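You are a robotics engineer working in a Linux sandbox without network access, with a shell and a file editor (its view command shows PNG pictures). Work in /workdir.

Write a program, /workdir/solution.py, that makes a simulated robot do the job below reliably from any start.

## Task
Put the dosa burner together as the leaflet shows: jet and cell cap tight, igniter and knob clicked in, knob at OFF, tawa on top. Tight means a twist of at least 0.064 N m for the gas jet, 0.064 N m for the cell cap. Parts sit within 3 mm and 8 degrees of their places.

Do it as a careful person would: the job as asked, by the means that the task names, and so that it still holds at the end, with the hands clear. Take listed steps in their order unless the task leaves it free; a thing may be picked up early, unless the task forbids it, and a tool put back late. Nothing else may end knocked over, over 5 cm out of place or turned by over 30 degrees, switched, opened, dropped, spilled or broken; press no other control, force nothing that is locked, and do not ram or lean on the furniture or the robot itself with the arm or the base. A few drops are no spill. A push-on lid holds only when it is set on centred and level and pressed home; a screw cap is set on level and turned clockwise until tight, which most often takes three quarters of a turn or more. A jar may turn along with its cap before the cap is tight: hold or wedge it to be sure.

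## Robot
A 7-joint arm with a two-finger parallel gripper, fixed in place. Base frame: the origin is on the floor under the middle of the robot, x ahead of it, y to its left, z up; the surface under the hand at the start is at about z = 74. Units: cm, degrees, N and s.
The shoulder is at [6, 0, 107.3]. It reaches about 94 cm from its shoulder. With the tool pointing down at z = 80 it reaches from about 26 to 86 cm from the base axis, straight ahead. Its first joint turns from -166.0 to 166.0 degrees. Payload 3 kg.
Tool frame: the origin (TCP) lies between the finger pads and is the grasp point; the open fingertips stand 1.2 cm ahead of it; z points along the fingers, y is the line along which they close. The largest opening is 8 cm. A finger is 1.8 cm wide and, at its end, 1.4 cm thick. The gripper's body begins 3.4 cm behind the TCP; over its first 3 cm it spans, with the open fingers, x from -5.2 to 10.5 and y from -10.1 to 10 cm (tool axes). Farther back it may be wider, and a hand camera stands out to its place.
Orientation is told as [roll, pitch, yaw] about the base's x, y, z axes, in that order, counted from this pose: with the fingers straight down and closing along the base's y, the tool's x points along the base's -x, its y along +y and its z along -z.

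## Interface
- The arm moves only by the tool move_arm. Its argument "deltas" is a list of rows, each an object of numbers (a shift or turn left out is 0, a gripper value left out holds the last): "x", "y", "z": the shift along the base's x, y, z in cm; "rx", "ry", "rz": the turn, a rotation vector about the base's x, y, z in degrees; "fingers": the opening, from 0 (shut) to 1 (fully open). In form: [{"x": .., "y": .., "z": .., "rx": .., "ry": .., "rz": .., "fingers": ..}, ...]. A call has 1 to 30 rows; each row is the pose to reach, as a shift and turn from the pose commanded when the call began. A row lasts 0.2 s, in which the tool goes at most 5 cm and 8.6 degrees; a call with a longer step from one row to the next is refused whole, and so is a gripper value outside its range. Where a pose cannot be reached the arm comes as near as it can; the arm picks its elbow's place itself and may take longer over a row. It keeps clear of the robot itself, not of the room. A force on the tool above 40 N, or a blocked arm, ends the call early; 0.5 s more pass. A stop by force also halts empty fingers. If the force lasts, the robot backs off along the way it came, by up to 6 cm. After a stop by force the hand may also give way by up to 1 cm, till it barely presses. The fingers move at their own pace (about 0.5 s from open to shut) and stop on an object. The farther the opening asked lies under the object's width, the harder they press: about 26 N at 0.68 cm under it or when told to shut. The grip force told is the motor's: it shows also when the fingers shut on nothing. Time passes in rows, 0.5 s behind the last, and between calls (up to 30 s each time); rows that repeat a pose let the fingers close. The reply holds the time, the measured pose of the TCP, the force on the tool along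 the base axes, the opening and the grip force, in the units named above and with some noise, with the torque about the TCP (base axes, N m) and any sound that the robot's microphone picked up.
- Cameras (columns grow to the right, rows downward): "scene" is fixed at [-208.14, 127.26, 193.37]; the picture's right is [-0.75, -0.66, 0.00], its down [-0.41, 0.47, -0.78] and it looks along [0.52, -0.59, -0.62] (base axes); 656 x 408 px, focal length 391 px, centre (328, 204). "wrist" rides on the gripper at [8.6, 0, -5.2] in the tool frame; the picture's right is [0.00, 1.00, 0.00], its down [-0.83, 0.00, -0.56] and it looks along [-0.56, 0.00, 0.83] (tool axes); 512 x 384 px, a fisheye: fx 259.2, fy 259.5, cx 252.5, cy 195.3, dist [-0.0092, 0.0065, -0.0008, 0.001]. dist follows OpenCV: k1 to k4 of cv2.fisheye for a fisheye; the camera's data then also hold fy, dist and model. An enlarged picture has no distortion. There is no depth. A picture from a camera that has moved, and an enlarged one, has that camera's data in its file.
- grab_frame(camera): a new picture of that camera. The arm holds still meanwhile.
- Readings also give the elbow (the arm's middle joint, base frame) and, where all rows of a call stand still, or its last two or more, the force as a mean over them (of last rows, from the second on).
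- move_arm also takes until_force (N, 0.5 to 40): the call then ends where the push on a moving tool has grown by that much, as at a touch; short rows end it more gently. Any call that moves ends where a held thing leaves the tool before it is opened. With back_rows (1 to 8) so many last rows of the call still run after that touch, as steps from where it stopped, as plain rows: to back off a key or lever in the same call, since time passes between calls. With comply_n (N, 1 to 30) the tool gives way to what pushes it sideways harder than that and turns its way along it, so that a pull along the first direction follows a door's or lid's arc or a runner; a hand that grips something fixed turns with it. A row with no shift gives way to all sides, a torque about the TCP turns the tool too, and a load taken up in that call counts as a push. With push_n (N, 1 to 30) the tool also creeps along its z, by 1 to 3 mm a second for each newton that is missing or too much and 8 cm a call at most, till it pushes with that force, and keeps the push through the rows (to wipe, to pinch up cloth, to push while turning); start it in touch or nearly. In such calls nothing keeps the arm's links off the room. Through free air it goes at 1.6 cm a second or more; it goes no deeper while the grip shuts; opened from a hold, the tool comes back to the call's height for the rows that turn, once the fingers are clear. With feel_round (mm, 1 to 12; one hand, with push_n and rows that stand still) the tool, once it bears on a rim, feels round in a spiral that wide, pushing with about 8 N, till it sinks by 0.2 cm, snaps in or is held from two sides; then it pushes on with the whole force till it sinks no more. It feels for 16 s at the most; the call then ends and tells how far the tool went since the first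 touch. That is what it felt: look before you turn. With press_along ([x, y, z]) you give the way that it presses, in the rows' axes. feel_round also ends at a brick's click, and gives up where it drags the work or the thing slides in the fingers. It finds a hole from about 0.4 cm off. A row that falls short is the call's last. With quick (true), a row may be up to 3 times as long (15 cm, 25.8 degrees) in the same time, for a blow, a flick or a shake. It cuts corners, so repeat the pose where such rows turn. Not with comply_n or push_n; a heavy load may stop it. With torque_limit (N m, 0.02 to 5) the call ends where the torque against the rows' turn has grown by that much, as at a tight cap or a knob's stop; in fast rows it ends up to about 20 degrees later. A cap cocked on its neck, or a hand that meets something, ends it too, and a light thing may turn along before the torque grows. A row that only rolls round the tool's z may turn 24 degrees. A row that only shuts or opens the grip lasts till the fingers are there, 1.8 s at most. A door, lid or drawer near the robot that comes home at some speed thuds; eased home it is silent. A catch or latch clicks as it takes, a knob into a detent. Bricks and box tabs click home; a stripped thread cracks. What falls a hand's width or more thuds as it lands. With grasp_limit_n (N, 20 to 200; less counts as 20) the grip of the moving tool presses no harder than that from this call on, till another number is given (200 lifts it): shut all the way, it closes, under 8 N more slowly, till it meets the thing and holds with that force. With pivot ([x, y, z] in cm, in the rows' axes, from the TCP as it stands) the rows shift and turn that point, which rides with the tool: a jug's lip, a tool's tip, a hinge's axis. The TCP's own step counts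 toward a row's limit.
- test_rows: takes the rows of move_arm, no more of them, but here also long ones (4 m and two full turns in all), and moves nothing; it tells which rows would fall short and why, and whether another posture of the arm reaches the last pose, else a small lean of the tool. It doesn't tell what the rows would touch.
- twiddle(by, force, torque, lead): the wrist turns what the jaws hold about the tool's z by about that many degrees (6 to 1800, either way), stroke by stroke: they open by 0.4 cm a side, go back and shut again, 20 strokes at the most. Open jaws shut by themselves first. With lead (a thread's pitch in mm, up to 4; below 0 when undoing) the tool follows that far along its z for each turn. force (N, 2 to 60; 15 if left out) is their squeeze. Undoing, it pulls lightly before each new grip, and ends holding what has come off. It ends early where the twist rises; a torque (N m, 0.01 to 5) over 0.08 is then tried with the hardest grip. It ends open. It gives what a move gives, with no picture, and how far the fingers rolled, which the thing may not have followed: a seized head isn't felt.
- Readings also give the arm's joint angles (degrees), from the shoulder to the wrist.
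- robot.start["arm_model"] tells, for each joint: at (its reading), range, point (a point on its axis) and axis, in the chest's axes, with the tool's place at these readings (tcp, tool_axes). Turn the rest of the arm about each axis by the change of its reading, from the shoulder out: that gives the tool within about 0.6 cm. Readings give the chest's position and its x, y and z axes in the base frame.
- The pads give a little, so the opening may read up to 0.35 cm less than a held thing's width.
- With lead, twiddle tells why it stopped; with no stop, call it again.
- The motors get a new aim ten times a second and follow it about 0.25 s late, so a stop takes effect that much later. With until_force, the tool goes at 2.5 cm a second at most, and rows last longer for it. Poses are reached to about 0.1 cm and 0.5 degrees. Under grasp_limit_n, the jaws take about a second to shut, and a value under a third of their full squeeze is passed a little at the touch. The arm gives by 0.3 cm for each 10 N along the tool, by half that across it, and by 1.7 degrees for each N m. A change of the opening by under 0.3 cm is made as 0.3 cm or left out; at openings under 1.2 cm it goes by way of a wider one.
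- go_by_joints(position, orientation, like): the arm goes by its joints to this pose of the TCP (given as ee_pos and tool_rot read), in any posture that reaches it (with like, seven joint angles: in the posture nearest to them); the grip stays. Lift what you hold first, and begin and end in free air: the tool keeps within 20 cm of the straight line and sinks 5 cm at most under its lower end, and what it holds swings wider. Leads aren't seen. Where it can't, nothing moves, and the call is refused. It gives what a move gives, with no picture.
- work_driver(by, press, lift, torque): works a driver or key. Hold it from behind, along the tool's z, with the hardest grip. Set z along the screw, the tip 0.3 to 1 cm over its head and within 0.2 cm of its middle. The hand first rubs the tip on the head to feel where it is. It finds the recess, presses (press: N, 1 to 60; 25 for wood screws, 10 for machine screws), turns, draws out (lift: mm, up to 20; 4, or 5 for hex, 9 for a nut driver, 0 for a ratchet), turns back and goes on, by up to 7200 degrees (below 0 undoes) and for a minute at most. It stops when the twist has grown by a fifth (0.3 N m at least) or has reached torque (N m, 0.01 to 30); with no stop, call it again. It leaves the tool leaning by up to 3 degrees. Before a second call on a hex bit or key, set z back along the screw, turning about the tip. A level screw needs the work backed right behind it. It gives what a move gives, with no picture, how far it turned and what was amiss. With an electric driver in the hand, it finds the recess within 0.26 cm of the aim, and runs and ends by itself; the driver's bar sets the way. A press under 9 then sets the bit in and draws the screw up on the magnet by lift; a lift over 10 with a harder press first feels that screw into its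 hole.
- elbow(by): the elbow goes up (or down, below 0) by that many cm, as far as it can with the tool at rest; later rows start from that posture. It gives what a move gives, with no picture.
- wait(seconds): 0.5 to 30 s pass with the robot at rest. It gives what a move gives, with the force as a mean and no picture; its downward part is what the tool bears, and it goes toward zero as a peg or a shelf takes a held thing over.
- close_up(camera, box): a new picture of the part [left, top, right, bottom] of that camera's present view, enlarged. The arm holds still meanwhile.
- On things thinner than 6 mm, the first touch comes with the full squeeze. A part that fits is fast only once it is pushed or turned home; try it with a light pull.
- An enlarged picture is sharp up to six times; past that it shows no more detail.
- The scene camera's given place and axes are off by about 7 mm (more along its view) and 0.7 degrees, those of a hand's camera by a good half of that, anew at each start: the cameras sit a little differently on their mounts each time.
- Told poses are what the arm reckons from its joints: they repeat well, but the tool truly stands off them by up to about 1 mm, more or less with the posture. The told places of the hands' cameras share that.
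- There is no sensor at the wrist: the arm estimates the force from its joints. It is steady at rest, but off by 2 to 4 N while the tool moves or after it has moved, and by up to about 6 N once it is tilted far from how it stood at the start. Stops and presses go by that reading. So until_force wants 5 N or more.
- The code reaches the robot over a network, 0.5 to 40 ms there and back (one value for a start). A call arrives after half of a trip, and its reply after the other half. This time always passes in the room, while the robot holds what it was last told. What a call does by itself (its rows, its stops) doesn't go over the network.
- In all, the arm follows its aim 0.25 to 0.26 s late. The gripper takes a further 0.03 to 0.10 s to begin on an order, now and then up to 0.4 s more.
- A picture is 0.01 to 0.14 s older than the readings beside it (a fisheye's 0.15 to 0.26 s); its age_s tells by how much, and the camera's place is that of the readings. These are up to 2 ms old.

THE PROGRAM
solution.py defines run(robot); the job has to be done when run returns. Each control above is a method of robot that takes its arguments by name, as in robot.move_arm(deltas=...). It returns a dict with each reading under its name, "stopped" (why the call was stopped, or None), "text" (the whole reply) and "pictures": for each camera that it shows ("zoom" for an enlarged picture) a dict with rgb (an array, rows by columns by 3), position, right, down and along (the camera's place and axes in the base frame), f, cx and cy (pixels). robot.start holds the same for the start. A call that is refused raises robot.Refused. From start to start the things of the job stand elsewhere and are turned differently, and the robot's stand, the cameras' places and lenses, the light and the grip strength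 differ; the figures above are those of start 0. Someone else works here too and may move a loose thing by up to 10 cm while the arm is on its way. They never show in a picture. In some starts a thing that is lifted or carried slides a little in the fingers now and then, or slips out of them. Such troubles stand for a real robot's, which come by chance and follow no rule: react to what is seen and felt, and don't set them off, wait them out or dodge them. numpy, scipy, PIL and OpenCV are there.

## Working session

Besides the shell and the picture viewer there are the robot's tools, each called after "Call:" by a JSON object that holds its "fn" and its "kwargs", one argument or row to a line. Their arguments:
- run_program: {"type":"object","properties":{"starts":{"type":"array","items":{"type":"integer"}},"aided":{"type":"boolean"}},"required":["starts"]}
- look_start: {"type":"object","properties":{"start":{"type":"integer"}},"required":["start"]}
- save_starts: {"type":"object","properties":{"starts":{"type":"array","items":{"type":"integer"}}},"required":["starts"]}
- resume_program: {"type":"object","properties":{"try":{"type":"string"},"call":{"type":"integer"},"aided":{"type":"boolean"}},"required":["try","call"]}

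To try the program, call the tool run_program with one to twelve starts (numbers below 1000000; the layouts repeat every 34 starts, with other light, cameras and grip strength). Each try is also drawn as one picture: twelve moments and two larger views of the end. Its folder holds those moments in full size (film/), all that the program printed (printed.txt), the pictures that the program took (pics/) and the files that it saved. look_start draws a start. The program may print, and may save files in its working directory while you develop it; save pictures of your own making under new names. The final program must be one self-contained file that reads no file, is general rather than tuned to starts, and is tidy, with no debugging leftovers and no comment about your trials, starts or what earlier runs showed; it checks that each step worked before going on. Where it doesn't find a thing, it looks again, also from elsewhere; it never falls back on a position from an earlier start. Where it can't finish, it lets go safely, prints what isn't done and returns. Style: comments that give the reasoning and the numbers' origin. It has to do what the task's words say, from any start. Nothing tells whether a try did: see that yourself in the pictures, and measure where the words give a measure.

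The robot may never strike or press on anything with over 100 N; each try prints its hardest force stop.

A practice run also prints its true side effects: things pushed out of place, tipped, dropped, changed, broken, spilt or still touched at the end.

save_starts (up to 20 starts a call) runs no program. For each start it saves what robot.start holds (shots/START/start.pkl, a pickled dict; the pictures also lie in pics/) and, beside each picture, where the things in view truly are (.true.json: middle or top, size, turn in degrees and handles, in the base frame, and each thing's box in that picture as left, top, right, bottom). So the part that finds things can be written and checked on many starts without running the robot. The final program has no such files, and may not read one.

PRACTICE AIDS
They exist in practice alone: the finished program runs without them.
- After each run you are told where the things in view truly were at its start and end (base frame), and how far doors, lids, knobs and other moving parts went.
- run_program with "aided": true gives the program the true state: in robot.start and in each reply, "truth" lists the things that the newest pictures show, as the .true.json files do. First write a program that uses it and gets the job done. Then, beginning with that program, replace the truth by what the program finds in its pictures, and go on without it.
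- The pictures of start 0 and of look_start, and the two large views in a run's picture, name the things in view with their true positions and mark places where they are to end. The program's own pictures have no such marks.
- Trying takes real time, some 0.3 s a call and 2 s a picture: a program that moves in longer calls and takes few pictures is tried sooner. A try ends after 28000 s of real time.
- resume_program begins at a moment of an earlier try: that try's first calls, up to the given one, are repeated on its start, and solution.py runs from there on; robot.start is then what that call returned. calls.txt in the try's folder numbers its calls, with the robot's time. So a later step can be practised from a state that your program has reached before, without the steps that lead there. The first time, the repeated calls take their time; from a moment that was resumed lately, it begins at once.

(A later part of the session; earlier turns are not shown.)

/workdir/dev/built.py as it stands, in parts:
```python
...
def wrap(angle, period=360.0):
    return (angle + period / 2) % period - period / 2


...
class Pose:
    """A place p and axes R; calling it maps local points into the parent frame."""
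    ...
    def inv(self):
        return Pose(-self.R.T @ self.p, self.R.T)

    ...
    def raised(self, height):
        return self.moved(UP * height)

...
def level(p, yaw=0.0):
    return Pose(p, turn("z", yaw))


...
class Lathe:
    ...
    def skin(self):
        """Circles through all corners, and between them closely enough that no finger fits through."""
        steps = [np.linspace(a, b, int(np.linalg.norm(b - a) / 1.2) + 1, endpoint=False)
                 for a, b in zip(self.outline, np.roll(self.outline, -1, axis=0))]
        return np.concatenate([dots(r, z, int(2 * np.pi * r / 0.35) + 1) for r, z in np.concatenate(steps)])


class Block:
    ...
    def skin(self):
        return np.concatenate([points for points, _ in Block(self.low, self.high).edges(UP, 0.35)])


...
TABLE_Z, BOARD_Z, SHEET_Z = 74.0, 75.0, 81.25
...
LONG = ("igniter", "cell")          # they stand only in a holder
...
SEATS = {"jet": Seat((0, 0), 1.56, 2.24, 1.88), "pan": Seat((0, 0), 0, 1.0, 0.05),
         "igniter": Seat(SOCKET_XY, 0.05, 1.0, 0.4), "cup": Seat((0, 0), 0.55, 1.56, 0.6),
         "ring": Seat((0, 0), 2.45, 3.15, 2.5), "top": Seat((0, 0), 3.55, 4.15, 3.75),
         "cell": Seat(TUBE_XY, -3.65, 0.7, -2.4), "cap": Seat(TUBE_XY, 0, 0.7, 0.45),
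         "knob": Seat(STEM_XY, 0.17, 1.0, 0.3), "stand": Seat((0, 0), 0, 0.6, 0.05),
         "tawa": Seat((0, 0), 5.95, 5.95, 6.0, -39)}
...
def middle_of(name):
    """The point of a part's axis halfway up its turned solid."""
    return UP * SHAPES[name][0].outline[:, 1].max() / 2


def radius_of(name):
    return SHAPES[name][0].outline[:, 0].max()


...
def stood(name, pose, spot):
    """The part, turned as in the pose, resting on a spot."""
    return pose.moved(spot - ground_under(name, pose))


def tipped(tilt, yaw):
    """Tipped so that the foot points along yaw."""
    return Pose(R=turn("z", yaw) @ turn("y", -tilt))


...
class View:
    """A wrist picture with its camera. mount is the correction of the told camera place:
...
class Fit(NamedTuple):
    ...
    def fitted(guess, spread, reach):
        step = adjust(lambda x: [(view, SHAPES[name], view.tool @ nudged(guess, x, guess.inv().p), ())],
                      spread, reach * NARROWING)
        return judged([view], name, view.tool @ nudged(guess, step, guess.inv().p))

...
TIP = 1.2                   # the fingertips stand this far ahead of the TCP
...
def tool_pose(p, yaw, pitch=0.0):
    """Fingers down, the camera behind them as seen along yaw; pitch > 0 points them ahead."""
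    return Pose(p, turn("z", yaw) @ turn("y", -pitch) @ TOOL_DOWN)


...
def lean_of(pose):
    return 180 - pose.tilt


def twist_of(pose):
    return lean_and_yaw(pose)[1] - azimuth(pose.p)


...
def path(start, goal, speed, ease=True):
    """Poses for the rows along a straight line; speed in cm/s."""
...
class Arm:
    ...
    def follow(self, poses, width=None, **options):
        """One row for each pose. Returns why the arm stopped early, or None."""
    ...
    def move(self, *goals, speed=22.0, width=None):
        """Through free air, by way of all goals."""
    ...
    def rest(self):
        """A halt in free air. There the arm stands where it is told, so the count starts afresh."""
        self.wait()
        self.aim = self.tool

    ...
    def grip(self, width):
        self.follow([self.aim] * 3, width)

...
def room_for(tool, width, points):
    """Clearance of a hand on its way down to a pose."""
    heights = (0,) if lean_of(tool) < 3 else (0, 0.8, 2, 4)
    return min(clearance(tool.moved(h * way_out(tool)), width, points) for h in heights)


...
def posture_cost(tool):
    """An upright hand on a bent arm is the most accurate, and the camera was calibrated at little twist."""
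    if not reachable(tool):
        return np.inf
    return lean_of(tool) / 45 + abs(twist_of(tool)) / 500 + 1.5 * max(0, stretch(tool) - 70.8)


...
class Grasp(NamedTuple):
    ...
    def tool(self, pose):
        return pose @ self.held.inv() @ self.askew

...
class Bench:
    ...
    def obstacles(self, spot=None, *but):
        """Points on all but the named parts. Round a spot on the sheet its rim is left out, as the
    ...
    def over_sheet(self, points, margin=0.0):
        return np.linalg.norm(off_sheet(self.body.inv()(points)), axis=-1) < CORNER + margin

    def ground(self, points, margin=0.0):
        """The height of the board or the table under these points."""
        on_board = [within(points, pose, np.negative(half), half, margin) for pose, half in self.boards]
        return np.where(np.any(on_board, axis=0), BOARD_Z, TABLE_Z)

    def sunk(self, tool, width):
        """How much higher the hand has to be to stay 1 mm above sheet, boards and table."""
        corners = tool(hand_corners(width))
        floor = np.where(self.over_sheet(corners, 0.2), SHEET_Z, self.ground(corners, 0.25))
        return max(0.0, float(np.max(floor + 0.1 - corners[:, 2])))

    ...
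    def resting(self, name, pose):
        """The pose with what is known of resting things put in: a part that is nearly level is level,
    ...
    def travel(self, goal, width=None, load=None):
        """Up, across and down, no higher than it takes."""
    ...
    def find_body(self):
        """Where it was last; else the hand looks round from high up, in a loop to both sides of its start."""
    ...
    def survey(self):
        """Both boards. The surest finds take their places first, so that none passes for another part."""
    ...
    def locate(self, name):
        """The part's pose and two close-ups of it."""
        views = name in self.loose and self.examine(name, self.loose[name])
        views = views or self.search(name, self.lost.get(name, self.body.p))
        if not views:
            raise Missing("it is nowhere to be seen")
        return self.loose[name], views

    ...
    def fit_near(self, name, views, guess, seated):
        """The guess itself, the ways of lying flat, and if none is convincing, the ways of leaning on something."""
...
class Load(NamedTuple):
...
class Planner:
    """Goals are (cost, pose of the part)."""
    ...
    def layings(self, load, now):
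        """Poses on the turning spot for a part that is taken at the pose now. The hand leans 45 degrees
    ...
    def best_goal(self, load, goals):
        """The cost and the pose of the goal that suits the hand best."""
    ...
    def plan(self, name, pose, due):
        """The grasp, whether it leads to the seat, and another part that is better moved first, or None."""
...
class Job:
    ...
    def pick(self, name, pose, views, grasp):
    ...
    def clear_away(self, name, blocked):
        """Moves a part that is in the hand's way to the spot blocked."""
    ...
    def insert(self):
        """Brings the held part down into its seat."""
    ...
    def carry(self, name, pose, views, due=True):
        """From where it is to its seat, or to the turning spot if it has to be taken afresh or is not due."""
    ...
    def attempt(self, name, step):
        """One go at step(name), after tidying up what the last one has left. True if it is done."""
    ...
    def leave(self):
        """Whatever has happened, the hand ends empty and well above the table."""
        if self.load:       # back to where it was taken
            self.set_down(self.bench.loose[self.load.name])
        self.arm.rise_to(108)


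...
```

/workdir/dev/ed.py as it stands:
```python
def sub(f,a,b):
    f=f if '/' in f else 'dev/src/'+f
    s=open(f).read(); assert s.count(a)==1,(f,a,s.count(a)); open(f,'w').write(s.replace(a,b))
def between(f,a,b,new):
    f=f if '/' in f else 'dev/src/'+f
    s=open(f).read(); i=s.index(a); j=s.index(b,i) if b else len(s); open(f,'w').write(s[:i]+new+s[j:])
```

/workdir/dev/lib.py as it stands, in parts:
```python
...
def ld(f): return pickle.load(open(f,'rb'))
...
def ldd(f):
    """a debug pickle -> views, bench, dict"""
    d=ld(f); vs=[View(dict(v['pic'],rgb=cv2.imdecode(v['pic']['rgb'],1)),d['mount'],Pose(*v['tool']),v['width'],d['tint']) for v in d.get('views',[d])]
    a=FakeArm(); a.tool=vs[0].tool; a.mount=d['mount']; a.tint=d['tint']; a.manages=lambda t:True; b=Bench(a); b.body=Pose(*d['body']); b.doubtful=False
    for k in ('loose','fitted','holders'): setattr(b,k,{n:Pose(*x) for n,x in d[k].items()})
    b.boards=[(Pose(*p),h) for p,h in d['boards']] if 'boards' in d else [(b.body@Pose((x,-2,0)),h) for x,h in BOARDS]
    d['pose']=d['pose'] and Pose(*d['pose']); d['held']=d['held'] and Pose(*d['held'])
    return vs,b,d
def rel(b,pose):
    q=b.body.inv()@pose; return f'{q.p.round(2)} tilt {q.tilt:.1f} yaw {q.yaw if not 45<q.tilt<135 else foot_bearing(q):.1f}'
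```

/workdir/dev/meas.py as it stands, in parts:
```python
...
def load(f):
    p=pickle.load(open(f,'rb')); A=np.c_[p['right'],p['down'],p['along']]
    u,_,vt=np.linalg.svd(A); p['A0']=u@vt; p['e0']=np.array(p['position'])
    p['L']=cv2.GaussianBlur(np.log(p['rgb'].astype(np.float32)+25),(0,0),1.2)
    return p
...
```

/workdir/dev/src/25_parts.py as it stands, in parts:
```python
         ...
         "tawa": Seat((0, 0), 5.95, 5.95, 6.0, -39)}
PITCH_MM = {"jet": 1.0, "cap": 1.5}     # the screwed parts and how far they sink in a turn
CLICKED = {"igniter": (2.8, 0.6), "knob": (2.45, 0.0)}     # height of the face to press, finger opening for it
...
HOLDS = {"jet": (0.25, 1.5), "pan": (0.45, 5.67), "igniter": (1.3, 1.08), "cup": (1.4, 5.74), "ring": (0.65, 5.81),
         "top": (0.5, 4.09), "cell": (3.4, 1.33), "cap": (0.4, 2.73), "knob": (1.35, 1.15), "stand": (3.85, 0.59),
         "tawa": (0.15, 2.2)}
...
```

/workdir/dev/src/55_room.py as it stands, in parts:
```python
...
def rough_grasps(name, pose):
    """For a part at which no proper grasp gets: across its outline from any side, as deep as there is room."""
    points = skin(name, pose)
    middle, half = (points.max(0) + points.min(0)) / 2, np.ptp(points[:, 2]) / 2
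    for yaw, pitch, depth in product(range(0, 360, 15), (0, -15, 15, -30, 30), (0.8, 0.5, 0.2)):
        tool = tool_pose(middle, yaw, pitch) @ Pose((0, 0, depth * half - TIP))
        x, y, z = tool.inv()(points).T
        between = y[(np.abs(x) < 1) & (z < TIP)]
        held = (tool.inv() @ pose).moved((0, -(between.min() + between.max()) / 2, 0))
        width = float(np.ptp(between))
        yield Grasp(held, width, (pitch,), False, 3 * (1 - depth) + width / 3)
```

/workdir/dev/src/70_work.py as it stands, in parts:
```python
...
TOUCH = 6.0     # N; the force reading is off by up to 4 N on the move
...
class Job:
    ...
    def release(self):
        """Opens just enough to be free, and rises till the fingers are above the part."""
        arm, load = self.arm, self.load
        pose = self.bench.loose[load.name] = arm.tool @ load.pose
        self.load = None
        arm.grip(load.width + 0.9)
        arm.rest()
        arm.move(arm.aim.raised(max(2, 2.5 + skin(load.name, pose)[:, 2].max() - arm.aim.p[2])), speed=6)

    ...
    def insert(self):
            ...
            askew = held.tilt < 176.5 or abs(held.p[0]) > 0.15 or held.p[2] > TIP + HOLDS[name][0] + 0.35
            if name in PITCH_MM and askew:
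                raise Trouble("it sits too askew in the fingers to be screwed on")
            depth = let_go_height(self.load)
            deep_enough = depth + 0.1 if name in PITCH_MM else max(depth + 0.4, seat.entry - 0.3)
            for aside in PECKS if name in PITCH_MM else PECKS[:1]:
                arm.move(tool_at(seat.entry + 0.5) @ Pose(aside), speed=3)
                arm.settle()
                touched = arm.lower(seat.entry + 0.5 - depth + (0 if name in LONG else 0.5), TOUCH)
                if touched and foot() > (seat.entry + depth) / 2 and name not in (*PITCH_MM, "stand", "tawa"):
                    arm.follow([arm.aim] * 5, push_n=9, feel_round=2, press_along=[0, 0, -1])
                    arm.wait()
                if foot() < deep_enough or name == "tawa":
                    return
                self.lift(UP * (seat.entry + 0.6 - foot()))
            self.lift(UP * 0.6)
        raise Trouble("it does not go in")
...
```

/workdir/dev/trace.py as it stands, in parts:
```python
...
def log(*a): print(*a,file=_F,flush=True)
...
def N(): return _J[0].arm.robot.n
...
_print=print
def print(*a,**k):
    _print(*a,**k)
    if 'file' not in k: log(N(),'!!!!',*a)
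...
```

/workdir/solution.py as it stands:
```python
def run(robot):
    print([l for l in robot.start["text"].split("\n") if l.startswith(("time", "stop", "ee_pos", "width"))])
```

Call:
{"fn": "resume_program", "kwargs": {
  "try": "055_start223",
  "call": 365,
  "aided": true
}}

```text
start 223: the program ran to its end; ended at 576 s after 0 calls; force stops 0; side effects: none; picture: runs/058_start223/film.png
truly, at the start (base frame, cm): steel burner body middle [55.1, 45.7, 78.7], turned -44.0 degrees; drip pan middle [17.1, 65.1, 75.7], turned 29.0 degrees; burner cup middle [41.7, 59.1, 76.3], turned -45.0 degrees; flame ring middle [35.6, 53.0, 75.8], turned -45.0 degrees; burner top middle [26.7, 47.5, 75.7], turned -179.0 degrees; round pan stand middle [36.2, 75.1, 78.0], turned -45.0 degrees; igniter cell middle [76.4, 14.0, 77.5], turned -46.0 degrees; black iron tawa middle [74.9, 25.8, 77.4], turned -136.0 degrees; gas jet middle [36.6, 61.0, 75.7], turned -45.0 degrees; spark igniter middle [46.8, 68.9, 75.6], turned -12.0 degrees; gas knob middle [70.6, 9.3, 76.2], turned -46.0 degrees; cell cap middle [59.6, 22.0, 75.9], turned -46.0 degrees
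truly, at the end (base frame, cm): steel burner body middle [55.1, 45.7, 78.7], turned -44.0 degrees; drip pan middle [56.1, 46.7, 81.9], turned -43.0 degrees; burner cup middle [56.1, 46.8, 83.1], turned -112.0 degrees; flame ring middle [56.0, 46.8, 84.6], turned -98.0 degrees; burner top middle [56.0, 46.8, 85.5], turned -164.0 degrees; round pan stand middle [36.2, 75.1, 78.0], turned -45.0 degrees; igniter cell middle [76.4, 14.0, 77.5], turned -46.0 degrees; black iron tawa middle [74.9, 25.8, 77.4], turned -136.0 degrees; spark igniter middle [59.1, 49.8, 83.0], turned 89.0 degrees; gas knob middle [70.6, 9.3, 76.2], turned -46.0 degrees; cell cap middle [59.6, 22.0, 75.9], turned -46.0 degrees; parts board middle [74.5, 25.4, 75.1], turned -46.0 degrees; dosa burner leaflet middle [91.2, 55.0, 87.3], turned -40.0 degrees; parts board middle [33.2, 65.1, 75.1], turned -45.0 degrees
['time: 575.8', 'ee_pos: [58.82, 45.06, 95.47]', 'width: 8.0']
```

Call:
{"fn": "resume_program", "kwargs": {
  "try": "055_start216",
  "call": 359,
  "aided": true
}}

```text
start 216: the program ran to its end; ended at 544 s after 0 calls; force stops 1, the hardest at 40 N; side effects: ds top is still touched; picture: runs/059_start216/film.png
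truly, at the start (base frame, cm): steel burner body middle [54.0, 31.8, 78.7], turned -45.0 degrees; drip pan middle [20.6, 48.2, 75.7], turned -43.0 degrees; burner cup middle [40.3, 45.8, 76.3], turned -43.0 degrees; flame ring middle [34.4, 39.5, 75.8], turned -43.0 degrees; burner top middle [26.2, 34.0, 75.7], turned 161.0 degrees; round pan stand middle [36.3, 63.1, 78.0], turned 50.0 degrees; igniter cell middle [79.3, -0.9, 77.5], turned -40.0 degrees; black iron tawa middle [76.6, 10.6, 77.4], turned -130.0 degrees; gas jet middle [30.4, 44.0, 75.7], turned -143.0 degrees; spark igniter middle [46.5, 55.4, 75.6], turned 60.0 degrees; gas knob middle [73.9, -6.2, 76.2], turned -40.0 degrees; cell cap middle [61.7, 5.5, 75.9], turned -40.0 degrees
truly, at the end (base frame, cm): steel burner body middle [54.0, 31.8, 78.7], turned -45.0 degrees; drip pan middle [55.1, 32.9, 81.9], turned -44.0 degrees; burner cup middle [55.1, 32.8, 83.1], turned -126.0 degrees; flame ring middle [55.1, 32.9, 84.6], turned 10.0 degrees; burner top middle [55.1, 32.9, 86.6], turned 168.0 degrees; round pan stand middle [23.1, 55.6, 78.0], turned 35.0 degrees; black iron tawa middle [76.6, 10.6, 77.4], turned -130.0 degrees; gas jet middle [55.0, 32.8, 83.5], turned 112.0 degrees; gas knob middle [73.9, -6.2, 76.2], turned -40.0 degrees; cell cap middle [61.7, 5.5, 75.9], turned -40.0 degrees; parts board middle [31.7, 51.5, 75.1], turned -43.0 degrees; parts board middle [76.3, 10.2, 75.1], turned -40.0 degrees; dosa burner leaflet middle [98.3, 35.5, 87.3], turned -41.0 degrees
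['time: 544.3', 'ee_pos: [55.21, 32.9, 87.52]', 'width: 4.1', 'stops so far: 1, the hardest at 40 N']
```

Call:
{"fn": "resume_program", "kwargs": {
  "try": "055_start223",
  "call": 484,
  "aided": true
}}

```text
start 223: the program ran to its end; ended at 815 s after 0 calls; force stops 1, the hardest at 40 N; side effects: ds knob is still touched; picture: runs/060_start223/film.png
truly, at the start (base frame, cm): steel burner body middle [55.1, 45.7, 78.7], turned -44.0 degrees; drip pan middle [17.1, 65.1, 75.7], turned 29.0 degrees; burner cup middle [41.7, 59.1, 76.3], turned -45.0 degrees; flame ring middle [35.6, 53.0, 75.8], turned -45.0 degrees; burner top middle [26.7, 47.5, 75.7], turned -179.0 degrees; round pan stand middle [36.2, 75.1, 78.0], turned -45.0 degrees; igniter cell middle [76.4, 14.0, 77.5], turned -46.0 degrees; black iron tawa middle [74.9, 25.8, 77.4], turned -136.0 degrees; gas jet middle [36.6, 61.0, 75.7], turned -45.0 degrees; spark igniter middle [46.8, 68.9, 75.6], turned -12.0 degrees; gas knob middle [70.6, 9.3, 76.2], turned -46.0 degrees; cell cap middle [59.6, 22.0, 75.9], turned -46.0 degrees
truly, at the end (base frame, cm): steel burner body middle [55.1, 45.7, 78.7], turned -44.0 degrees; drip pan middle [56.1, 46.7, 81.9], turned -43.0 degrees; burner cup middle [56.1, 46.8, 83.1], turned -112.0 degrees; flame ring middle [56.0, 46.8, 84.6], turned -98.0 degrees; round pan stand middle [36.2, 75.1, 78.0], turned -45.0 degrees; black iron tawa middle [74.9, 25.8, 77.4], turned -136.0 degrees; gas knob middle [52.7, 32.8, 82.8], turned -45.0 degrees; cell cap middle [42.3, 42.9, 82.1], turned -81.0 degrees; parts board middle [74.5, 25.4, 75.1], turned -46.0 degrees; parts board middle [33.2, 65.1, 75.1], turned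 -45.0 degrees; dosa burner leaflet middle [91.2, 55.0, 87.3], turned -40.0 degrees
['time: 814.6', 'ee_pos: [52.57, 32.81, 84.1]', 'width: 1.09', 'stops so far: 1, the hardest at 40 N', 'stopped in row 5: it sank and bears again, or is held from two sides; the commanded pose is now the measured one']
```

```bash
cd /workdir && cat > dev/dur.py <<'E'
import sys
d,a,b=sys.argv[1],int(sys.argv[2]),int(sys.argv[3])
C=[(int(a[0]),float(a[1]),a[3]) for a in map(str.split,open(f'/workdir/runs/{d}/calls.txt')) if len(a)>3 and a[0].isdigit()]
print(d,*[f"{c[0]}{c[2][0]}{c[1]-p[1]:.1f}" if c[2][0] in 'mt' else c[2][0] for p,c in zip(C,C[1:]) if a<=c[0]<=b])
E
python3 dev/dur.py 055_start216 60 365; python3 dev/dur.py 055_start223 365 590
```

```text
055_start216 w c g 63m6.3 w c 66m1.1 67m1.5 w 69m1.1 70m1.3 w 72m1.3 w 74m4.6 75m1.5 w c 78m1.1 w 80m1.1 81m1.7 82m0.9 w 84m0.9 w 86m1.1 87m1.8 88m0.9 w 90m0.9 w 92m1.1 93m1.9 94t27.2 95t27.7 96t34.3 97m1.9 98m1.0 w c 101m0.9 w c g 105m3.8 w c 108m0.9 w c g 112m5.3 w c 115m1.3 116m1.3 w 118m1.1 119m1.3 w 121m1.3 w 123m4.5 124m1.1 w c 127m1.7 w 129m1.1 130m3.0 131m1.3 w 133m1.1 134m1.0 135m1.3 w c 138m0.9 w c g 142m5.3 w c 145m1.7 w c g 149m10.3 w c 152m1.6 w c g 156m4.7 w c 159m1.4 160m2.0 w 162m1.1 163m1.3 w 165m1.3 w 167m2.5 w 169m2.5 170m1.3 w 172m1.3 173m1.0 174m2.1 w c 177m0.9 w c g 181m5.7 w c 184m1.0 185m1.5 w 187m1.1 188m1.3 w 190m1.3 w 192m4.6 w 194m2.2 195m1.3 w 197m1.1 198m1.0 199m1.1 w c 202m0.9 w c g 206t1.8 207t0.0 208t0.1 209t0.0 210t0.0 211t0.1 212t0.0 213t0.0 214t0.0 215m4.2 w c 218m1.0 219m1.1 w 221m1.1 222m1.3 w 224m1.3 w 226t0.1 227m5.1 228m1.9 w c 231m1.2 w 233m1.1 234m1.9 235m1.3 w 237m1.3 238m1.0 239m3.3 w c 242m0.9 w c g 246m3.6 w 248m1.0 w 250m1.1 251m2.2 252m1.7 253m1.7 254m1.5 w 256m0.9 w c 259m1.0 w c g 263m3.6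 w c 266m1.0 w c g 270m7.1 w c 273m1.5 274m1.5 w 276m1.1 277m1.3 w 279m1.3 w 281m4.6 282m0.7 w c 285m1.3 w 287m1.1 288m3.3 289m1.3 w 291m1.1 292m1.0 293m0.9 w c 296m0.9 w c g 300m5.2 w c 303m0.9 w c g 307m7.2 w c 310m1.3 311m1.5 w 313m1.1 314m1.3 w 316m1.3 w 318m3.8 w c 321m1.3 w 323m1.1 324m2.6 325m1.3 w 327m1.1 328m1.0 329m0.9 w c 332m0.9 w c g 336m5.5 w c 339m1.1 w c g 343m4.2 w c 346m1.1 347m1.5 w 349m1.1 350m1.3 w 352m1.3 w 354m4.5 w c 357m1.5 w 359m1.1 360m2.2 361m1.1 w 363m1.1 364m1.1 w
055_start223 365m1.2 w c 368m1.0 w c g 372m6.1 w c 375m0.9 w c g 379m2.3 w c 382m1.0 383m1.7 w 385m1.2 386m1.3 w 388m1.3 w 390m4.5 391m2.4 w c 394m1.1 w 396m1.1 397m4.5 398m1.1 399m1.3 w 401m1.3 402m1.0 403m1.5 w c 406m1.0 w c g 410m4.3 w c 413m0.9 w c g 417m5.6 w c 420m1.2 421m1.6 w 423m1.1 424m1.3 w 426m1.4 w 428m4.6 429m0.9 w c 432m1.3 w 434m1.8 435t29.3 436t28.9 437t35.7 438m1.9 439m1.0 440m1.0 w c 443m1.0 w c g 447m6.2 w c 450m1.1 w c g 454m4.8 w c 457m1.1 458m1.6 w 460m1.1 461m1.3 w 463m1.3 w 465m4.5 466m1.2 w c 469m1.3 w 471m1.1 472m1.6 473m2.9 w 475m0.9 w 477m0.9 w c 480m1.3 w 482m1.1 483m1.8 484m3.1 w 486m1.1 w 488m1.1 489m1.0 490m1.1 w c 493m0.9 w c g 497m5.7 w 499m0.9 w 501m1.1 502m2.2 503m1.7 504m1.7 505m1.6 w 507m0.9 508m1.0 w c 511m1.0 w c g 515m6.9 w c 518m0.9 w c g 522m4.3 w c 525m1.4 526m1.9 w 528m1.1 529m1.3 w 531m1.3 w 533m4.6 534m1.7 w c 537m2.3 w 539m1.1 540m2.7 541m1.3 w 543m1.3 544m1.0 545m1.9 w c 548m0.9 w c g 552m8.0 w c 555m0.9 w c g 559m4.7 w c 562m1.0 563m2.5 w 565m1.1 566m1.4 w 568m1.3 w 570m4.2 w 572m0.9 w 574m1.2 575m1.7 576m1.3 w 578m1.8 579m0.9 580m2.9 w c 583m1.1 w c g
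```

Call:
{"fn": "resume_program", "kwargs": {
  "try": "055_start216",
  "call": 254,
  "aided": true
}}

```text
start 216: the program ran to its end; ended at 417 s after 0 calls; force stops 1, the hardest at 40 N; side effects: none; picture: runs/061_start216/film.png
truly, at the start (base frame, cm): steel burner body middle [54.0, 31.8, 78.7], turned -45.0 degrees; drip pan middle [20.6, 48.2, 75.7], turned -43.0 degrees; burner cup middle [40.3, 45.8, 76.3], turned -43.0 degrees; flame ring middle [34.4, 39.5, 75.8], turned -43.0 degrees; burner top middle [26.2, 34.0, 75.7], turned 161.0 degrees; round pan stand middle [36.3, 63.1, 78.0], turned 50.0 degrees; igniter cell middle [79.3, -0.9, 77.5], turned -40.0 degrees; black iron tawa middle [76.6, 10.6, 77.4], turned -130.0 degrees; gas jet middle [30.4, 44.0, 75.7], turned -143.0 degrees; spark igniter middle [46.5, 55.4, 75.6], turned 60.0 degrees; gas knob middle [73.9, -6.2, 76.2], turned -40.0 degrees; cell cap middle [61.7, 5.5, 75.9], turned -40.0 degrees
truly, at the end (base frame, cm): steel burner body middle [54.0, 31.8, 78.7], turned -45.0 degrees; drip pan middle [55.1, 32.9, 81.9], turned -44.0 degrees; burner cup middle [40.4, 45.8, 76.3], turned -43.0 degrees; flame ring middle [34.5, 39.5, 75.8], turned -43.0 degrees; burner top middle [26.2, 34.0, 75.7], turned 161.0 degrees; round pan stand middle [23.1, 55.6, 78.0], turned 35.0 degrees; black iron tawa middle [76.6, 10.6, 77.4], turned -130.0 degrees; gas jet middle [55.0, 32.8, 83.5], turned 112.0 degrees; spark igniter middle [58.1, 35.9, 83.0], turned 34.0 degrees; gas knob middle [73.9, -6.2, 76.2], turned -40.0 degrees; cell cap middle [61.7, 5.5, 75.9], turned -40.0 degrees; parts board middle [31.7, 51.5, 75.1], turned -43.0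 degrees; parts board middle [76.3, 10.2, 75.1], turned -40.0 degrees; dosa burner leaflet middle [98.3, 35.5, 87.3], turned -41.0 degrees
['time: 416.6', 'ee_pos: [58.18, 35.78, 88.2]', 'width: 0.64', 'stops so far: 1, the hardest at 40 N']
```

Call:
{"fn": "resume_program", "kwargs": {
  "try": "055_start223",
  "call": 398,
  "aided": true
}}

```text
start 223: the program ran to its end; ended at 618 s after 0 calls; force stops 0; side effects: ds cell is still touched; picture: runs/062_start223/film.png
truly, at the start (base frame, cm): steel burner body middle [55.1, 45.7, 78.7], turned -44.0 degrees; drip pan middle [17.1, 65.1, 75.7], turned 29.0 degrees; burner cup middle [41.7, 59.1, 76.3], turned -45.0 degrees; flame ring middle [35.6, 53.0, 75.8], turned -45.0 degrees; burner top middle [26.7, 47.5, 75.7], turned -179.0 degrees; round pan stand middle [36.2, 75.1, 78.0], turned -45.0 degrees; igniter cell middle [76.4, 14.0, 77.5], turned -46.0 degrees; black iron tawa middle [74.9, 25.8, 77.4], turned -136.0 degrees; gas jet middle [36.6, 61.0, 75.7], turned -45.0 degrees; spark igniter middle [46.8, 68.9, 75.6], turned -12.0 degrees; gas knob middle [70.6, 9.3, 76.2], turned -46.0 degrees; cell cap middle [59.6, 22.0, 75.9], turned -46.0 degrees
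truly, at the end (base frame, cm): steel burner body middle [55.1, 45.7, 78.7], turned -44.0 degrees; drip pan middle [56.1, 46.7, 81.9], turned -43.0 degrees; burner cup middle [56.1, 46.8, 83.1], turned -112.0 degrees; round pan stand middle [36.2, 75.1, 78.0], turned -45.0 degrees; igniter cell middle [42.4, 42.9, 81.3], turned -7.0 degrees; black iron tawa middle [74.9, 25.8, 77.4], turned -136.0 degrees; cell cap middle [59.6, 22.0, 75.9], turned -46.0 degrees; parts board middle [33.2, 65.1, 75.1], turned -45.0 degrees; parts board middle [74.5, 25.4, 75.1], turned -46.0 degrees
['time: 617.7', 'ee_pos: [42.33, 42.87, 83.36]', 'width: 1.33']
```

Call:
{"fn": "resume_program", "kwargs": {
  "try": "055_start216",
  "call": 131,
  "aided": true
}}

```text
start 216: the program ran to its end; ended at 268 s after 0 calls; force stops 0; side effects: none; picture: runs/063_start216/film.png
truly, at the start (base frame, cm): steel burner body middle [54.0, 31.8, 78.7], turned -45.0 degrees; drip pan middle [20.6, 48.2, 75.7], turned -43.0 degrees; burner cup middle [40.3, 45.8, 76.3], turned -43.0 degrees; flame ring middle [34.4, 39.5, 75.8], turned -43.0 degrees; burner top middle [26.2, 34.0, 75.7], turned 161.0 degrees; round pan stand middle [36.3, 63.1, 78.0], turned 50.0 degrees; igniter cell middle [79.3, -0.9, 77.5], turned -40.0 degrees; black iron tawa middle [76.6, 10.6, 77.4], turned -130.0 degrees; gas jet middle [30.4, 44.0, 75.7], turned -143.0 degrees; spark igniter middle [46.5, 55.4, 75.6], turned 60.0 degrees; gas knob middle [73.9, -6.2, 76.2], turned -40.0 degrees; cell cap middle [61.7, 5.5, 75.9], turned -40.0 degrees
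truly, at the end (base frame, cm): steel burner body middle [54.0, 31.8, 78.7], turned -45.0 degrees; drip pan middle [55.1, 32.9, 81.9], turned -44.0 degrees; burner cup middle [40.3, 45.8, 76.3], turned -43.0 degrees; flame ring middle [34.4, 39.5, 75.8], turned -43.0 degrees; burner top middle [26.2, 34.0, 75.7], turned 161.0 degrees; round pan stand middle [36.3, 63.1, 78.0], turned 50.0 degrees; black iron tawa middle [76.6, 10.6, 77.4], turned -130.0 degrees; gas jet middle [55.0, 32.8, 83.5], turned 112.0 degrees; spark igniter middle [46.7, 55.2, 75.6], turned -31.0 degrees; cell cap middle [61.7, 5.5, 75.9], turned -40.0 degrees; parts board middle [31.7, 51.5, 75.1], turned -43.0 degrees; parts board middle [76.3, 10.2, 75.1], turned -40.0 degrees; dosa burner leaflet middle [98.3, 35.5, 87.3], turned -41.0 degrees
['time: 267.7', 'ee_pos: [55.15, 32.82, 82.83]', 'width: 6.53']
```

Call:
{"fn": "resume_program", "kwargs": {
  "try": "055_start223",
  "call": 473,
  "aided": true
}}

```text
start 223: the program ran to its end; ended at 801 s after 0 calls; force stops 1, the hardest at 40 N; side effects: ds knob is still touched; picture: runs/064_start223/film.png
truly, at the start (base frame, cm): steel burner body middle [55.1, 45.7, 78.7], turned -44.0 degrees; drip pan middle [17.1, 65.1, 75.7], turned 29.0 degrees; burner cup middle [41.7, 59.1, 76.3], turned -45.0 degrees; flame ring middle [35.6, 53.0, 75.8], turned -45.0 degrees; burner top middle [26.7, 47.5, 75.7], turned -179.0 degrees; round pan stand middle [36.2, 75.1, 78.0], turned -45.0 degrees; igniter cell middle [76.4, 14.0, 77.5], turned -46.0 degrees; black iron tawa middle [74.9, 25.8, 77.4], turned -136.0 degrees; gas jet middle [36.6, 61.0, 75.7], turned -45.0 degrees; spark igniter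 middle [46.8, 68.9, 75.6], turned -12.0 degrees; gas knob middle [70.6, 9.3, 76.2], turned -46.0 degrees; cell cap middle [59.6, 22.0, 75.9], turned -46.0 degrees
truly, at the end (base frame, cm): steel burner body middle [55.1, 45.7, 78.7], turned -44.0 degrees; drip pan middle [56.1, 46.7, 81.9], turned -43.0 degrees; burner cup middle [56.1, 46.8, 83.1], turned -112.0 degrees; flame ring middle [56.0, 46.8, 84.6], turned -98.0 degrees; round pan stand middle [36.2, 75.1, 78.0], turned -45.0 degrees; black iron tawa middle [74.9, 25.8, 77.4], turned -136.0 degrees; gas knob middle [52.7, 32.8, 83.3], turned -44.0 degrees; cell cap middle [42.3, 42.9, 82.1], turned -81.0 degrees; parts board middle [74.5, 25.4, 75.1], turned -46.0 degrees; parts board middle [33.2, 65.1, 75.1], turned -45.0 degrees; dosa burner leaflet middle [91.2, 55.0, 87.3], turned -40.0 degrees
['time: 801.3', 'ee_pos: [52.6, 32.75, 84.55]', 'width: 1.09', 'stops so far: 1, the hardest at 40 N', 'stopped in row 5: the force on the tool passed its limit at 40 N (the readings are from after the stop); the commanded pose is now the measured one']
```

```bash
cd /workdir/dev && ls ../runs/056_start213/*exam_top.pkl && cat > t80.py <<'E'
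from lib import *
import json
vs,b,d=ldd(sorted(glob.glob('../runs/056_start213/*exam_top.pkl'))[0])
print([(b.body.inv()(p.p).round(1),round(p.yaw-b.body.yaw,1)) for p,h in b.boards])
def V(n):
    j=json.load(open(f'../runs/055_start213/pics/{n}.json')); j['rgb']=cv2.imread(f'../runs/055_start213/pics/{n}.png')[...,::-1].copy(); return j
j=V('603_zoom'); print({k:v for k,v in j.items() if k!='rgb'})
j=V('608_wrist'); print({k:v for k,v in j.items() if k!='rgb'})
import inspect; print(inspect.getsource(View)[:1800])
E
python3 t80.py
```

```text
../runs/056_start213/d317_exam_top.pkl
../runs/056_start213/d351_exam_top.pkl
[(array([28. ,  0.7, -6.2]), -1.2), (array([-29.2,  -1.1,  -6.2]), 0.7)]
{'position': [31.06, 48.79, 90.12], 'right': [-0.2541, 0.9672, 0.0008], 'down': [0.7988, 0.2093, 0.5641], 'along': [0.5454, 0.1439, -0.8257], 'f': 1024.9, 'cx': 59.4, 'cy': 386.3, 'age_s': 0.248}
{'position': [29.55, 54.72, 90.12], 'right': [-0.2453, 0.9695, 0.0001], 'down': [0.8014, 0.2027, 0.5626], 'along': [0.5454, 0.1382, -0.8267], 'f': 259.2, 'cx': 252.5, 'cy': 195.3, 'fy': 259.5, 'dist': [-0.0092, 0.0065, -0.0008, 0.001], 'model': 'fisheye', 'age_s': 0.242}
class View:
    """A wrist picture with its camera. mount is the correction of the told camera place:
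    a turn (degrees) and a shift (cm), both in the camera's own axes."""

    def __init__(self, picture, mount, tool, width, tint=(0, 0)):
        self.data, self.rgb, self.tool, self.width, self.tint = picture, picture["rgb"], tool, width, tint
        self.gradients = {}
        u, _, vt = np.linalg.svd(np.column_stack([picture[k] for k in ("right", "down", "along")]))
        self.told = Pose(picture["position"], u @ vt)
        self.fisheye = picture.get("model") == "fisheye"
        self.focal = np.array([picture["f"], picture.get("fy", picture["f"])])
        self.centre = np.array([picture["cx"], picture["cy"]])
        self.remount(mount)
        # On a log scale an edge is as strong in shade as in light; the offset tames dark grain.
        self.log = cv2.GaussianBlur(np.log(self.rgb.astype(np.float32) + 25), (0, 0), 0.7 if self.fisheye else 1.2)

    def remount(self, mount):
        self.camera = self.told @ Pose(mount[3:], from_rotvec(mount[:3]))

    def project(self, points):
        q = (np.asarray(points) - self.camera.p) @ self.camera.R
        if not self.fisheye:
            return self.centre + self.focal * q[..., :2] / np.maximum(q[..., 2:], 0.1)
        return self.centre + self.focal * fisheye_map(q, self.data["dist"])

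    def pixels_per_cm(self, point):
        return self.focal[0] / np.linalg.norm(point - self.camera.p)

    def covers(self, uv, margin=2):
        rows, cols = self.rgb.shape[:2]
        ok = np.all((uv > margin) & (uv < np.array([cols, rows]) - 1 - margin), axis=-1)
        return ok & (np.linalg.norm(uv - self.centre, axis=-1) < FISHEYE_RIM) if self.fisheye else ok

    def shows(self, points, margin=2):
        return self.c
```

```bash
cd /workdir/dev && cat > t80.py <<'E'
from lib import *
import json,time
vs,b,d=ldd(sorted(glob.glob('../runs/056_start213/*exam_top.pkl'))[0])
off=vs[0].tool.inv()@vs[0].told
def V(n):
    j=json.load(open(f'../runs/055_start213/pics/{n}.json')); j['rgb']=cv2.imread(f'../runs/055_start213/pics/{n}.png')[...,::-1].copy()
    told=Pose(j['position'],np.column_stack([j[k] for k in('right','down','along')]))
    return View(j,d['mount'],told@off.inv(),8.0,d['tint'])
W=[V('603_zoom'),V('607_zoom')]
name='top'
fit=b.fit_near(name,W,level((37.8,53.7,74.2),0),False); P=b.loose[name]=fit.pose
print(rel(b,P),fit.merit,fit.weight,P(middle_of(name)))
pickle.dump((P.p,P.R),open('/tmp/top213.pkl','wb'))
pts=b.obstacles(P.p,name); points=skin(name,P)
middle, half = (points.max(0) + points.min(0)) / 2, np.ptp(points[:, 2]) / 2
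R=[]
for yaw,pitch,depth,sh in product(range(0,360,15),(0,15,-15,30,-30,38,-38,45,-45),(.8,.5,.2),(0,-.5,.5,-1,1)):
    t=tool_pose(middle,yaw,pitch)@Pose((sh,0,depth*half-TIP))
    x,y,z=t.inv()(points).T; bt=y[(abs(x)<1)&(z<TIP)]
    w=np.ptp(bt); t=t@Pose((0,(bt.min()+bt.max())/2,0))
    sk=b.sunk(t,w+1.4)
    if sk<.7: R.append((room_for(t.raised(sk),w+1.4,pts),sk,wrap(yaw-b.body.yaw),pitch,depth,sh,w,posture_cost(t),twist_of(t)))
for r in sorted(R,reverse=True)[:40]: print(np.round(r,2))
E
python3 t80.py
```

```text
[-13.12  -5.68  -7.05] tilt 7.2 yaw 45.7 0.6460951283983459 5.729297714055161 [37.806 53.708 74.996]
[   1.69    0.33 -179.49  -45.      0.2    -0.5     4.2     1.15   74.7 ]
[   1.58    0.17 -179.49  -38.      0.2    -0.5     4.2     0.99   74.75]
[   1.55    0.53 -179.49  -45.      0.5    -0.5     4.2     1.15   74.87]
[   1.48    0.39 -179.49  -38.      0.5    -0.5     4.2     0.99   74.89]
[   1.42    0.   -179.49  -45.      0.2     0.      4.2     1.15   75.01]
[   1.37    0.6  -179.49  -38.      0.8    -0.5     4.2     0.99   75.04]
[   1.05    0.25 -179.49  -30.      0.2    -0.5     4.2     0.82   74.82]
[   1.03    0.63    0.51   30.      0.2     0.5     4.2      inf -105.18]
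[   0.79    0.26 -179.49  -30.      0.5    -0.5     4.2     0.82   74.94]
[   0.72    0.5  -179.49  -30.      0.8    -0.5     4.2     0.82   75.06]
[   0.05    0.1  -179.49  -15.      0.2    -0.5     4.2     0.48   74.99]
[   0.03    0.36 -179.49  -15.      0.5    -0.5     4.2     0.48   75.05]
[   0.02    0.63 -179.49  -15.      0.8    -0.5     4.2     0.48   75.11]
[  -0.28    0.1     0.51   15.      0.2     0.5     4.2      inf -105.01]
[  -0.3     0.36    0.51   15.      0.5     0.5     4.2      inf -104.95]
[  -0.32    0.63    0.51   15.      0.8     0.5     4.2      inf -104.89]
```

```bash
cd /workdir && cat > dev/t81.py <<'E'
from lib import *
import time
from multiprocessing import Pool
def one(k):
    rng=np.random.default_rng(k)
    f=[sorted(glob.glob(f'../runs/056_start{s}/*exam_top.pkl'))[0] for s in (213,215,216,218,223)][k%5]
    vs,b,d=ldd(f)
    name=['jet','igniter','cup','ring','top','cell','cap','knob'][k%8]
    b.fitted={n:p for n,p in b.fitted.items() if list(SEATS).index(n)<list(SEATS).index(name)}
    for _ in range(999):
        tilt=90 if name in LONG else rng.choice([0,180]+([90] if name in('jet','cap') else []))
        side=rng.choice([-1,1]); r=radius_of(name)
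        spot=b.body((side*(12+rng.uniform(max(.5,r-1),r+2.5)),rng.uniform(-15,10),TABLE_Z-SHEET_Z))
        P=stood(name,tipped(tilt,rng.uniform(0,360)),spot); S=skin(name,P)
        if (b.ground(S)==TABLE_Z).all() and not (b.over_sheet(S)&(S[:,2]>75.6)).any(): break
    else: return None
    b.loose[name]=P; t=time.process_time()
    try: g,ts,bl=Planner(b).plan(name,P,True); res='block' if bl else 'rough' if len(g.kind)==1 else 'ok'
    except Trouble: res='no'
    return name,res,time.process_time()-t,abs(b.body.inv()(spot)[0])-12
with Pool(2) as p: R=[r for r in p.map(one,range(160),4) if r]
for n in SEATS:
    Q=[r for r in R if r[0]==n]
    if Q: print(n,dict(Counter(r[1] for r in Q)),f'cpu max {max(r[2] for r in Q):.0f}','no at',sorted(round(float(r[3]),1) for r in Q if r[1]=='no'))
print(Counter(r[1] for r in R))
E
cd dev && time python3 t81.py
```

```text
jet {'rough': 2, 'ok': 10, 'block': 2, 'no': 6} cpu max 5 no at [0.5, 0.6, 0.7, 0.7, 0.7, 0.8]
igniter {'no': 4, 'ok': 10, 'rough': 6} cpu max 5 no at [0.5, 0.6, 0.9, 1.0]
cup {'ok': 6} cpu max 1 no at []
ring {'ok': 4} cpu max 1 no at []
top {'no': 1, 'ok': 7, 'rough': 7, 'block': 1} cpu max 1 no at [1.2]
cell {'no': 7, 'rough': 8, 'ok': 5} cpu max 5 no at [0.6, 0.8, 0.9, 1.0, 1.0, 1.0, 1.1]
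cap {'ok': 17, 'rough': 2, 'no': 1} cpu max 3 no at [1.1]
knob {'ok': 11, 'rough': 2, 'no': 7} cpu max 1 no at [0.9, 0.9, 0.9, 1.0, 1.0, 2.1, 2.2]
Counter({'ok': 70, 'rough': 27, 'no': 26, 'block': 3})
real	2m11.468s
user	4m19.430s
sys	0m0.607s
```

```bash
cd /workdir && python3 - <<'E'
import sys; sys.path.insert(0,'dev')
from ed import *
sub('55_room.py','''    """For a part at which no proper grasp gets: across its outline from any side, as deep as there is room."""''',
'''    """For a part at which no proper grasp gets: across its outline from any side, as deep as there is room.
    A strong lean and a hold off the pads' middle get at what lies against the body's wall."""''')
sub('55_room.py','''    for yaw, pitch, depth in product(range(0, 360, 15), (0, -15, 15, -30, 30), (0.8, 0.5, 0.2)):
        tool = tool_pose(middle, yaw, pitch) @ Pose((0, 0, depth * half - TIP))''',
'''    pitches = (0, -15, 15, -23, 23, -30, 30, -38, 38, -45, 45)
    for yaw, pitch, depth, shift in product(range(0, 360, 15), pitches, (0.8, 0.5, 0.2), (0, -0.5, 0.5)):
        tool = tool_pose(middle, yaw, pitch) @ Pose((shift, 0, depth * half - TIP))''')
sub('55_room.py','''False, 3 * (1 - depth) + width / 3)''','''False, 3 * (1 - depth) + width / 3 + 2 * abs(shift))''')
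E
cd dev && time python3 t81.py; cat > t82.py <<'E'
from lib import *
vs,b,d=ldd(sorted(glob.glob('../runs/056_start213/*exam_top.pkl'))[0])
P=b.loose['top']=Pose(*ld('/tmp/top213.pkl')); pl=Planner(b)
g,ts,bl=pl.plan('top',P,True); t=g.tool(P)
print(g.kind,g.width,g.cost,g.held(middle_of('top')),ts,bl,'twist',twist_of(t),'lean',lean_of(t),'room',room_for(t,g.opening,b.obstacles(P.p,'top')),'sunk',b.sunk(t,g.opening))
L=Load('top',g.held,g.width); c,q=pl.best_goal(L,pl.layings(L,P)); print(c,rel(b,q))
E
python3 t82.py
```

```text
jet {'rough': 6, 'ok': 10, 'block': 2, 'no': 2} cpu max 6 no at [0.5, 0.7]
igniter {'no': 3, 'ok': 10, 'rough': 7} cpu max 6 no at [0.5, 0.6, 1.0]
cup {'ok': 6} cpu max 1 no at []
ring {'ok': 4} cpu max 1 no at []
top {'no': 1, 'ok': 7, 'rough': 7, 'block': 1} cpu max 1 no at [1.2]
cell {'no': 2, 'rough': 13, 'ok': 5} cpu max 6 no at [0.6, 0.9]
cap {'ok': 17, 'rough': 3} cpu max 4 no at []
knob {'ok': 11, 'rough': 7, 'no': 2} cpu max 1 no at [2.1, 2.2]
Counter({'ok': 70, 'rough': 43, 'no': 10, 'block': 3})
(-45,) 4.199699694716934 3.7998998982389782 [0.033 0.001 0.959] False None twist 75.01239666926365 lean 45.000000000114596 room 1.422223840782158 sunk 0.0
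3.6913218080114185 [ -0.08 -12.36   0.18] tilt 7.2 yaw 78.4
real	2m24.270s
user	4m42.601s
sys	0m0.676s
```

```bash
cd /workdir && python3 - <<'E'
import sys; sys.path.insert(0,'dev')
from ed import *
sub('70_work.py','''        arm.grip(load.width + 0.9)
        arm.rest()
        arm.move(arm.aim.raised(max(2,''','''        for rise in (0, 0.15, 0.15):    # tips that scrape on something cause a stop by force, which halts the fingers
            arm.follow([arm.aim.raised(rise)] * 3, load.width + 0.9)
            arm.rest()
            if arm.width > load.width + 0.4:
                break
        arm.move(arm.aim.raised(max(2,''')
sub('70_work.py','''(0 if name in LONG else 0.5), TOUCH)''','''(0 if name in LET_GO_EARLY else 0.5), TOUCH)''')
sub('25_parts.py','''PITCH_MM = {''','''LET_GO_EARLY = (*LONG, "top")           # the fingertips would meet the seat before these are home
PITCH_MM = {''')
sub('25_parts.py','''"top": (0.5, 4.09)''','''"top": (0.6, 4.09)''')
E
awk 'length>120' dev/src/*.py; cat dev/x_drop.py; cat dev/summ.py
```

```text
DROP=['jet','igniter','top','cell','cap','knob']
_travel=Bench.travel; _todo=set(DROP); _rng=[None]
def _tr(s,goal,width=None,load=None):
    arm=s.arm
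    if _rng[0] is None: _rng[0]=np.random.default_rng(int(abs(s.body.p[0]*1e5)))
    if not(load and load.name in _todo and np.linalg.norm(goal.p-arm.aim.p)>8): return _travel(s,goal,width,load)
    _todo.discard(load.name)
    f=arm.follow
    def g(poses,width=None,**o):
        del arm.follow
        k=max(1,int(_rng[0].uniform(0.1,0.7)*len(poses)))
        why=f(poses[:k]); log(N(),'DROP',load.name,k,len(poses),rel(arm.aim@load.pose))
        if why: return why
        f(poses[k:k+3],min(8,load.width+2.5)); arm.grip(0)
        return 'the held thing left the tool (injected)'
    arm.follow=g
    return _travel(s,goal,width,load)
Bench.travel=_tr
def _run(robot):
    global print
    job=Job(robot); b=job.bench; b.find_body(); b.survey()
    p=print; print=lambda *a,**k: _print(*a,**k) if 'file' in k else log(N(),'!!!!',*a)
    for n in list(SEATS)[:9]:
        while job.goes[n]<10 and n not in b.fitted: job.attempt(n,job.advance)
    job.leave(); p('open',job.open_steps()[:-2])
import sys,re,glob
for d in sys.argv[1:]:
    T=open(d+'/trace.txt').read().split('\n'); out=[]; cur=[]
    for l in T:
        if 'grasp ' in l: cur.append('S' if 'SPOT' in l else 'g')
        elif 'CLEARED' in l: cur.append('['+l.split()[2]+']')
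        elif '!!!!' in l: cur.append('!')
        elif 'MOVED' in l: cur.append('m')
        elif 'LOST' in l: cur.append('L')
        elif 'feel_round' in l: cur.append('f')
        elif 'DOUBT' in l: cur.append('D')
        elif re.match(r'\d+ body',l): cur.append('B')
        elif '=====' in l:
            w=l.split(); c=''.join(cur); cur=[]
            if c!='g' or w[3]!='True': out.append(f"{w[2]}:{c[:24]}{'' if w[3]=='True' else ' FAIL'}")
    print(d.split('/')[-1],*out,re.findall(r't=\d+','\n'.join(T))[-1:])
```

```bash
cd /workdir && cat > dev/x_wall.py <<'E'
def _run(robot):
    global print
    job=Job(robot); b=job.bench; arm=job.arm; b.find_body(); b.survey()
    rng=np.random.default_rng(int(abs(b.body.p[0]*1e5)))
    p=print; print=lambda *a,**k: _print(*a,**k) if 'file' in k else log(N(),'!!!!',*a)
    def drop(n):
        pose,views=b.locate(n); pose=b.resting(n,pose)
        g,ts,bl=job.planner.plan(n,pose,True)
        if bl: return job.clear_away(bl,pose.p)
        job.pick(n,pose,views,g); L=job.load
        side=np.sign(b.body.inv()(pose.p)[0])
        goal=stood(n,pose,b.body((side*(12+.6*radius_of(n)+.2),rng.uniform(-13,7),.6)))
        b.travel(goal@L.pose.inv(),load=L); arm.grip(min(8,L.width+2.5)); arm.grip(0)
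        log(N(),'DROP',n,rel(goal)); job.failed=True; return True
    def fetch(n):
        pose,views=b.locate(n)
        if b.over_sheet(pose.p) and pose.p[2]>80 or not b.over_sheet(pose(middle_of(n)),3.2): return True
        job.carry(n,pose,views,due=False)
    out=[]
    for n in ['top','jet','igniter','cap','knob','cell']:
        if not any(job.attempt(n,drop) for _ in range(4)): continue
        ok=any(job.attempt(n,fetch) for _ in range(5)); log(N(),'=====',n,ok); out.append((n,ok))
    job.leave(); p(out)
E
bash dev/mk.sh dev/x_wall.py; cat dev/mk.sh; tail -2 solution.py
```

```text
cd /workdir; cat dev/src/*.py dev/trace.py $1 > solution.py; python3 -m pyflakes solution.py 2>/dev/null | grep -v redefinition; python3 -c "import ast;ast.parse(open('solution.py').read())"
        ok=any(job.attempt(n,fetch) for _ in range(5)); log(N(),'=====',n,ok); out.append((n,ok))
    job.leave(); p(out)
```

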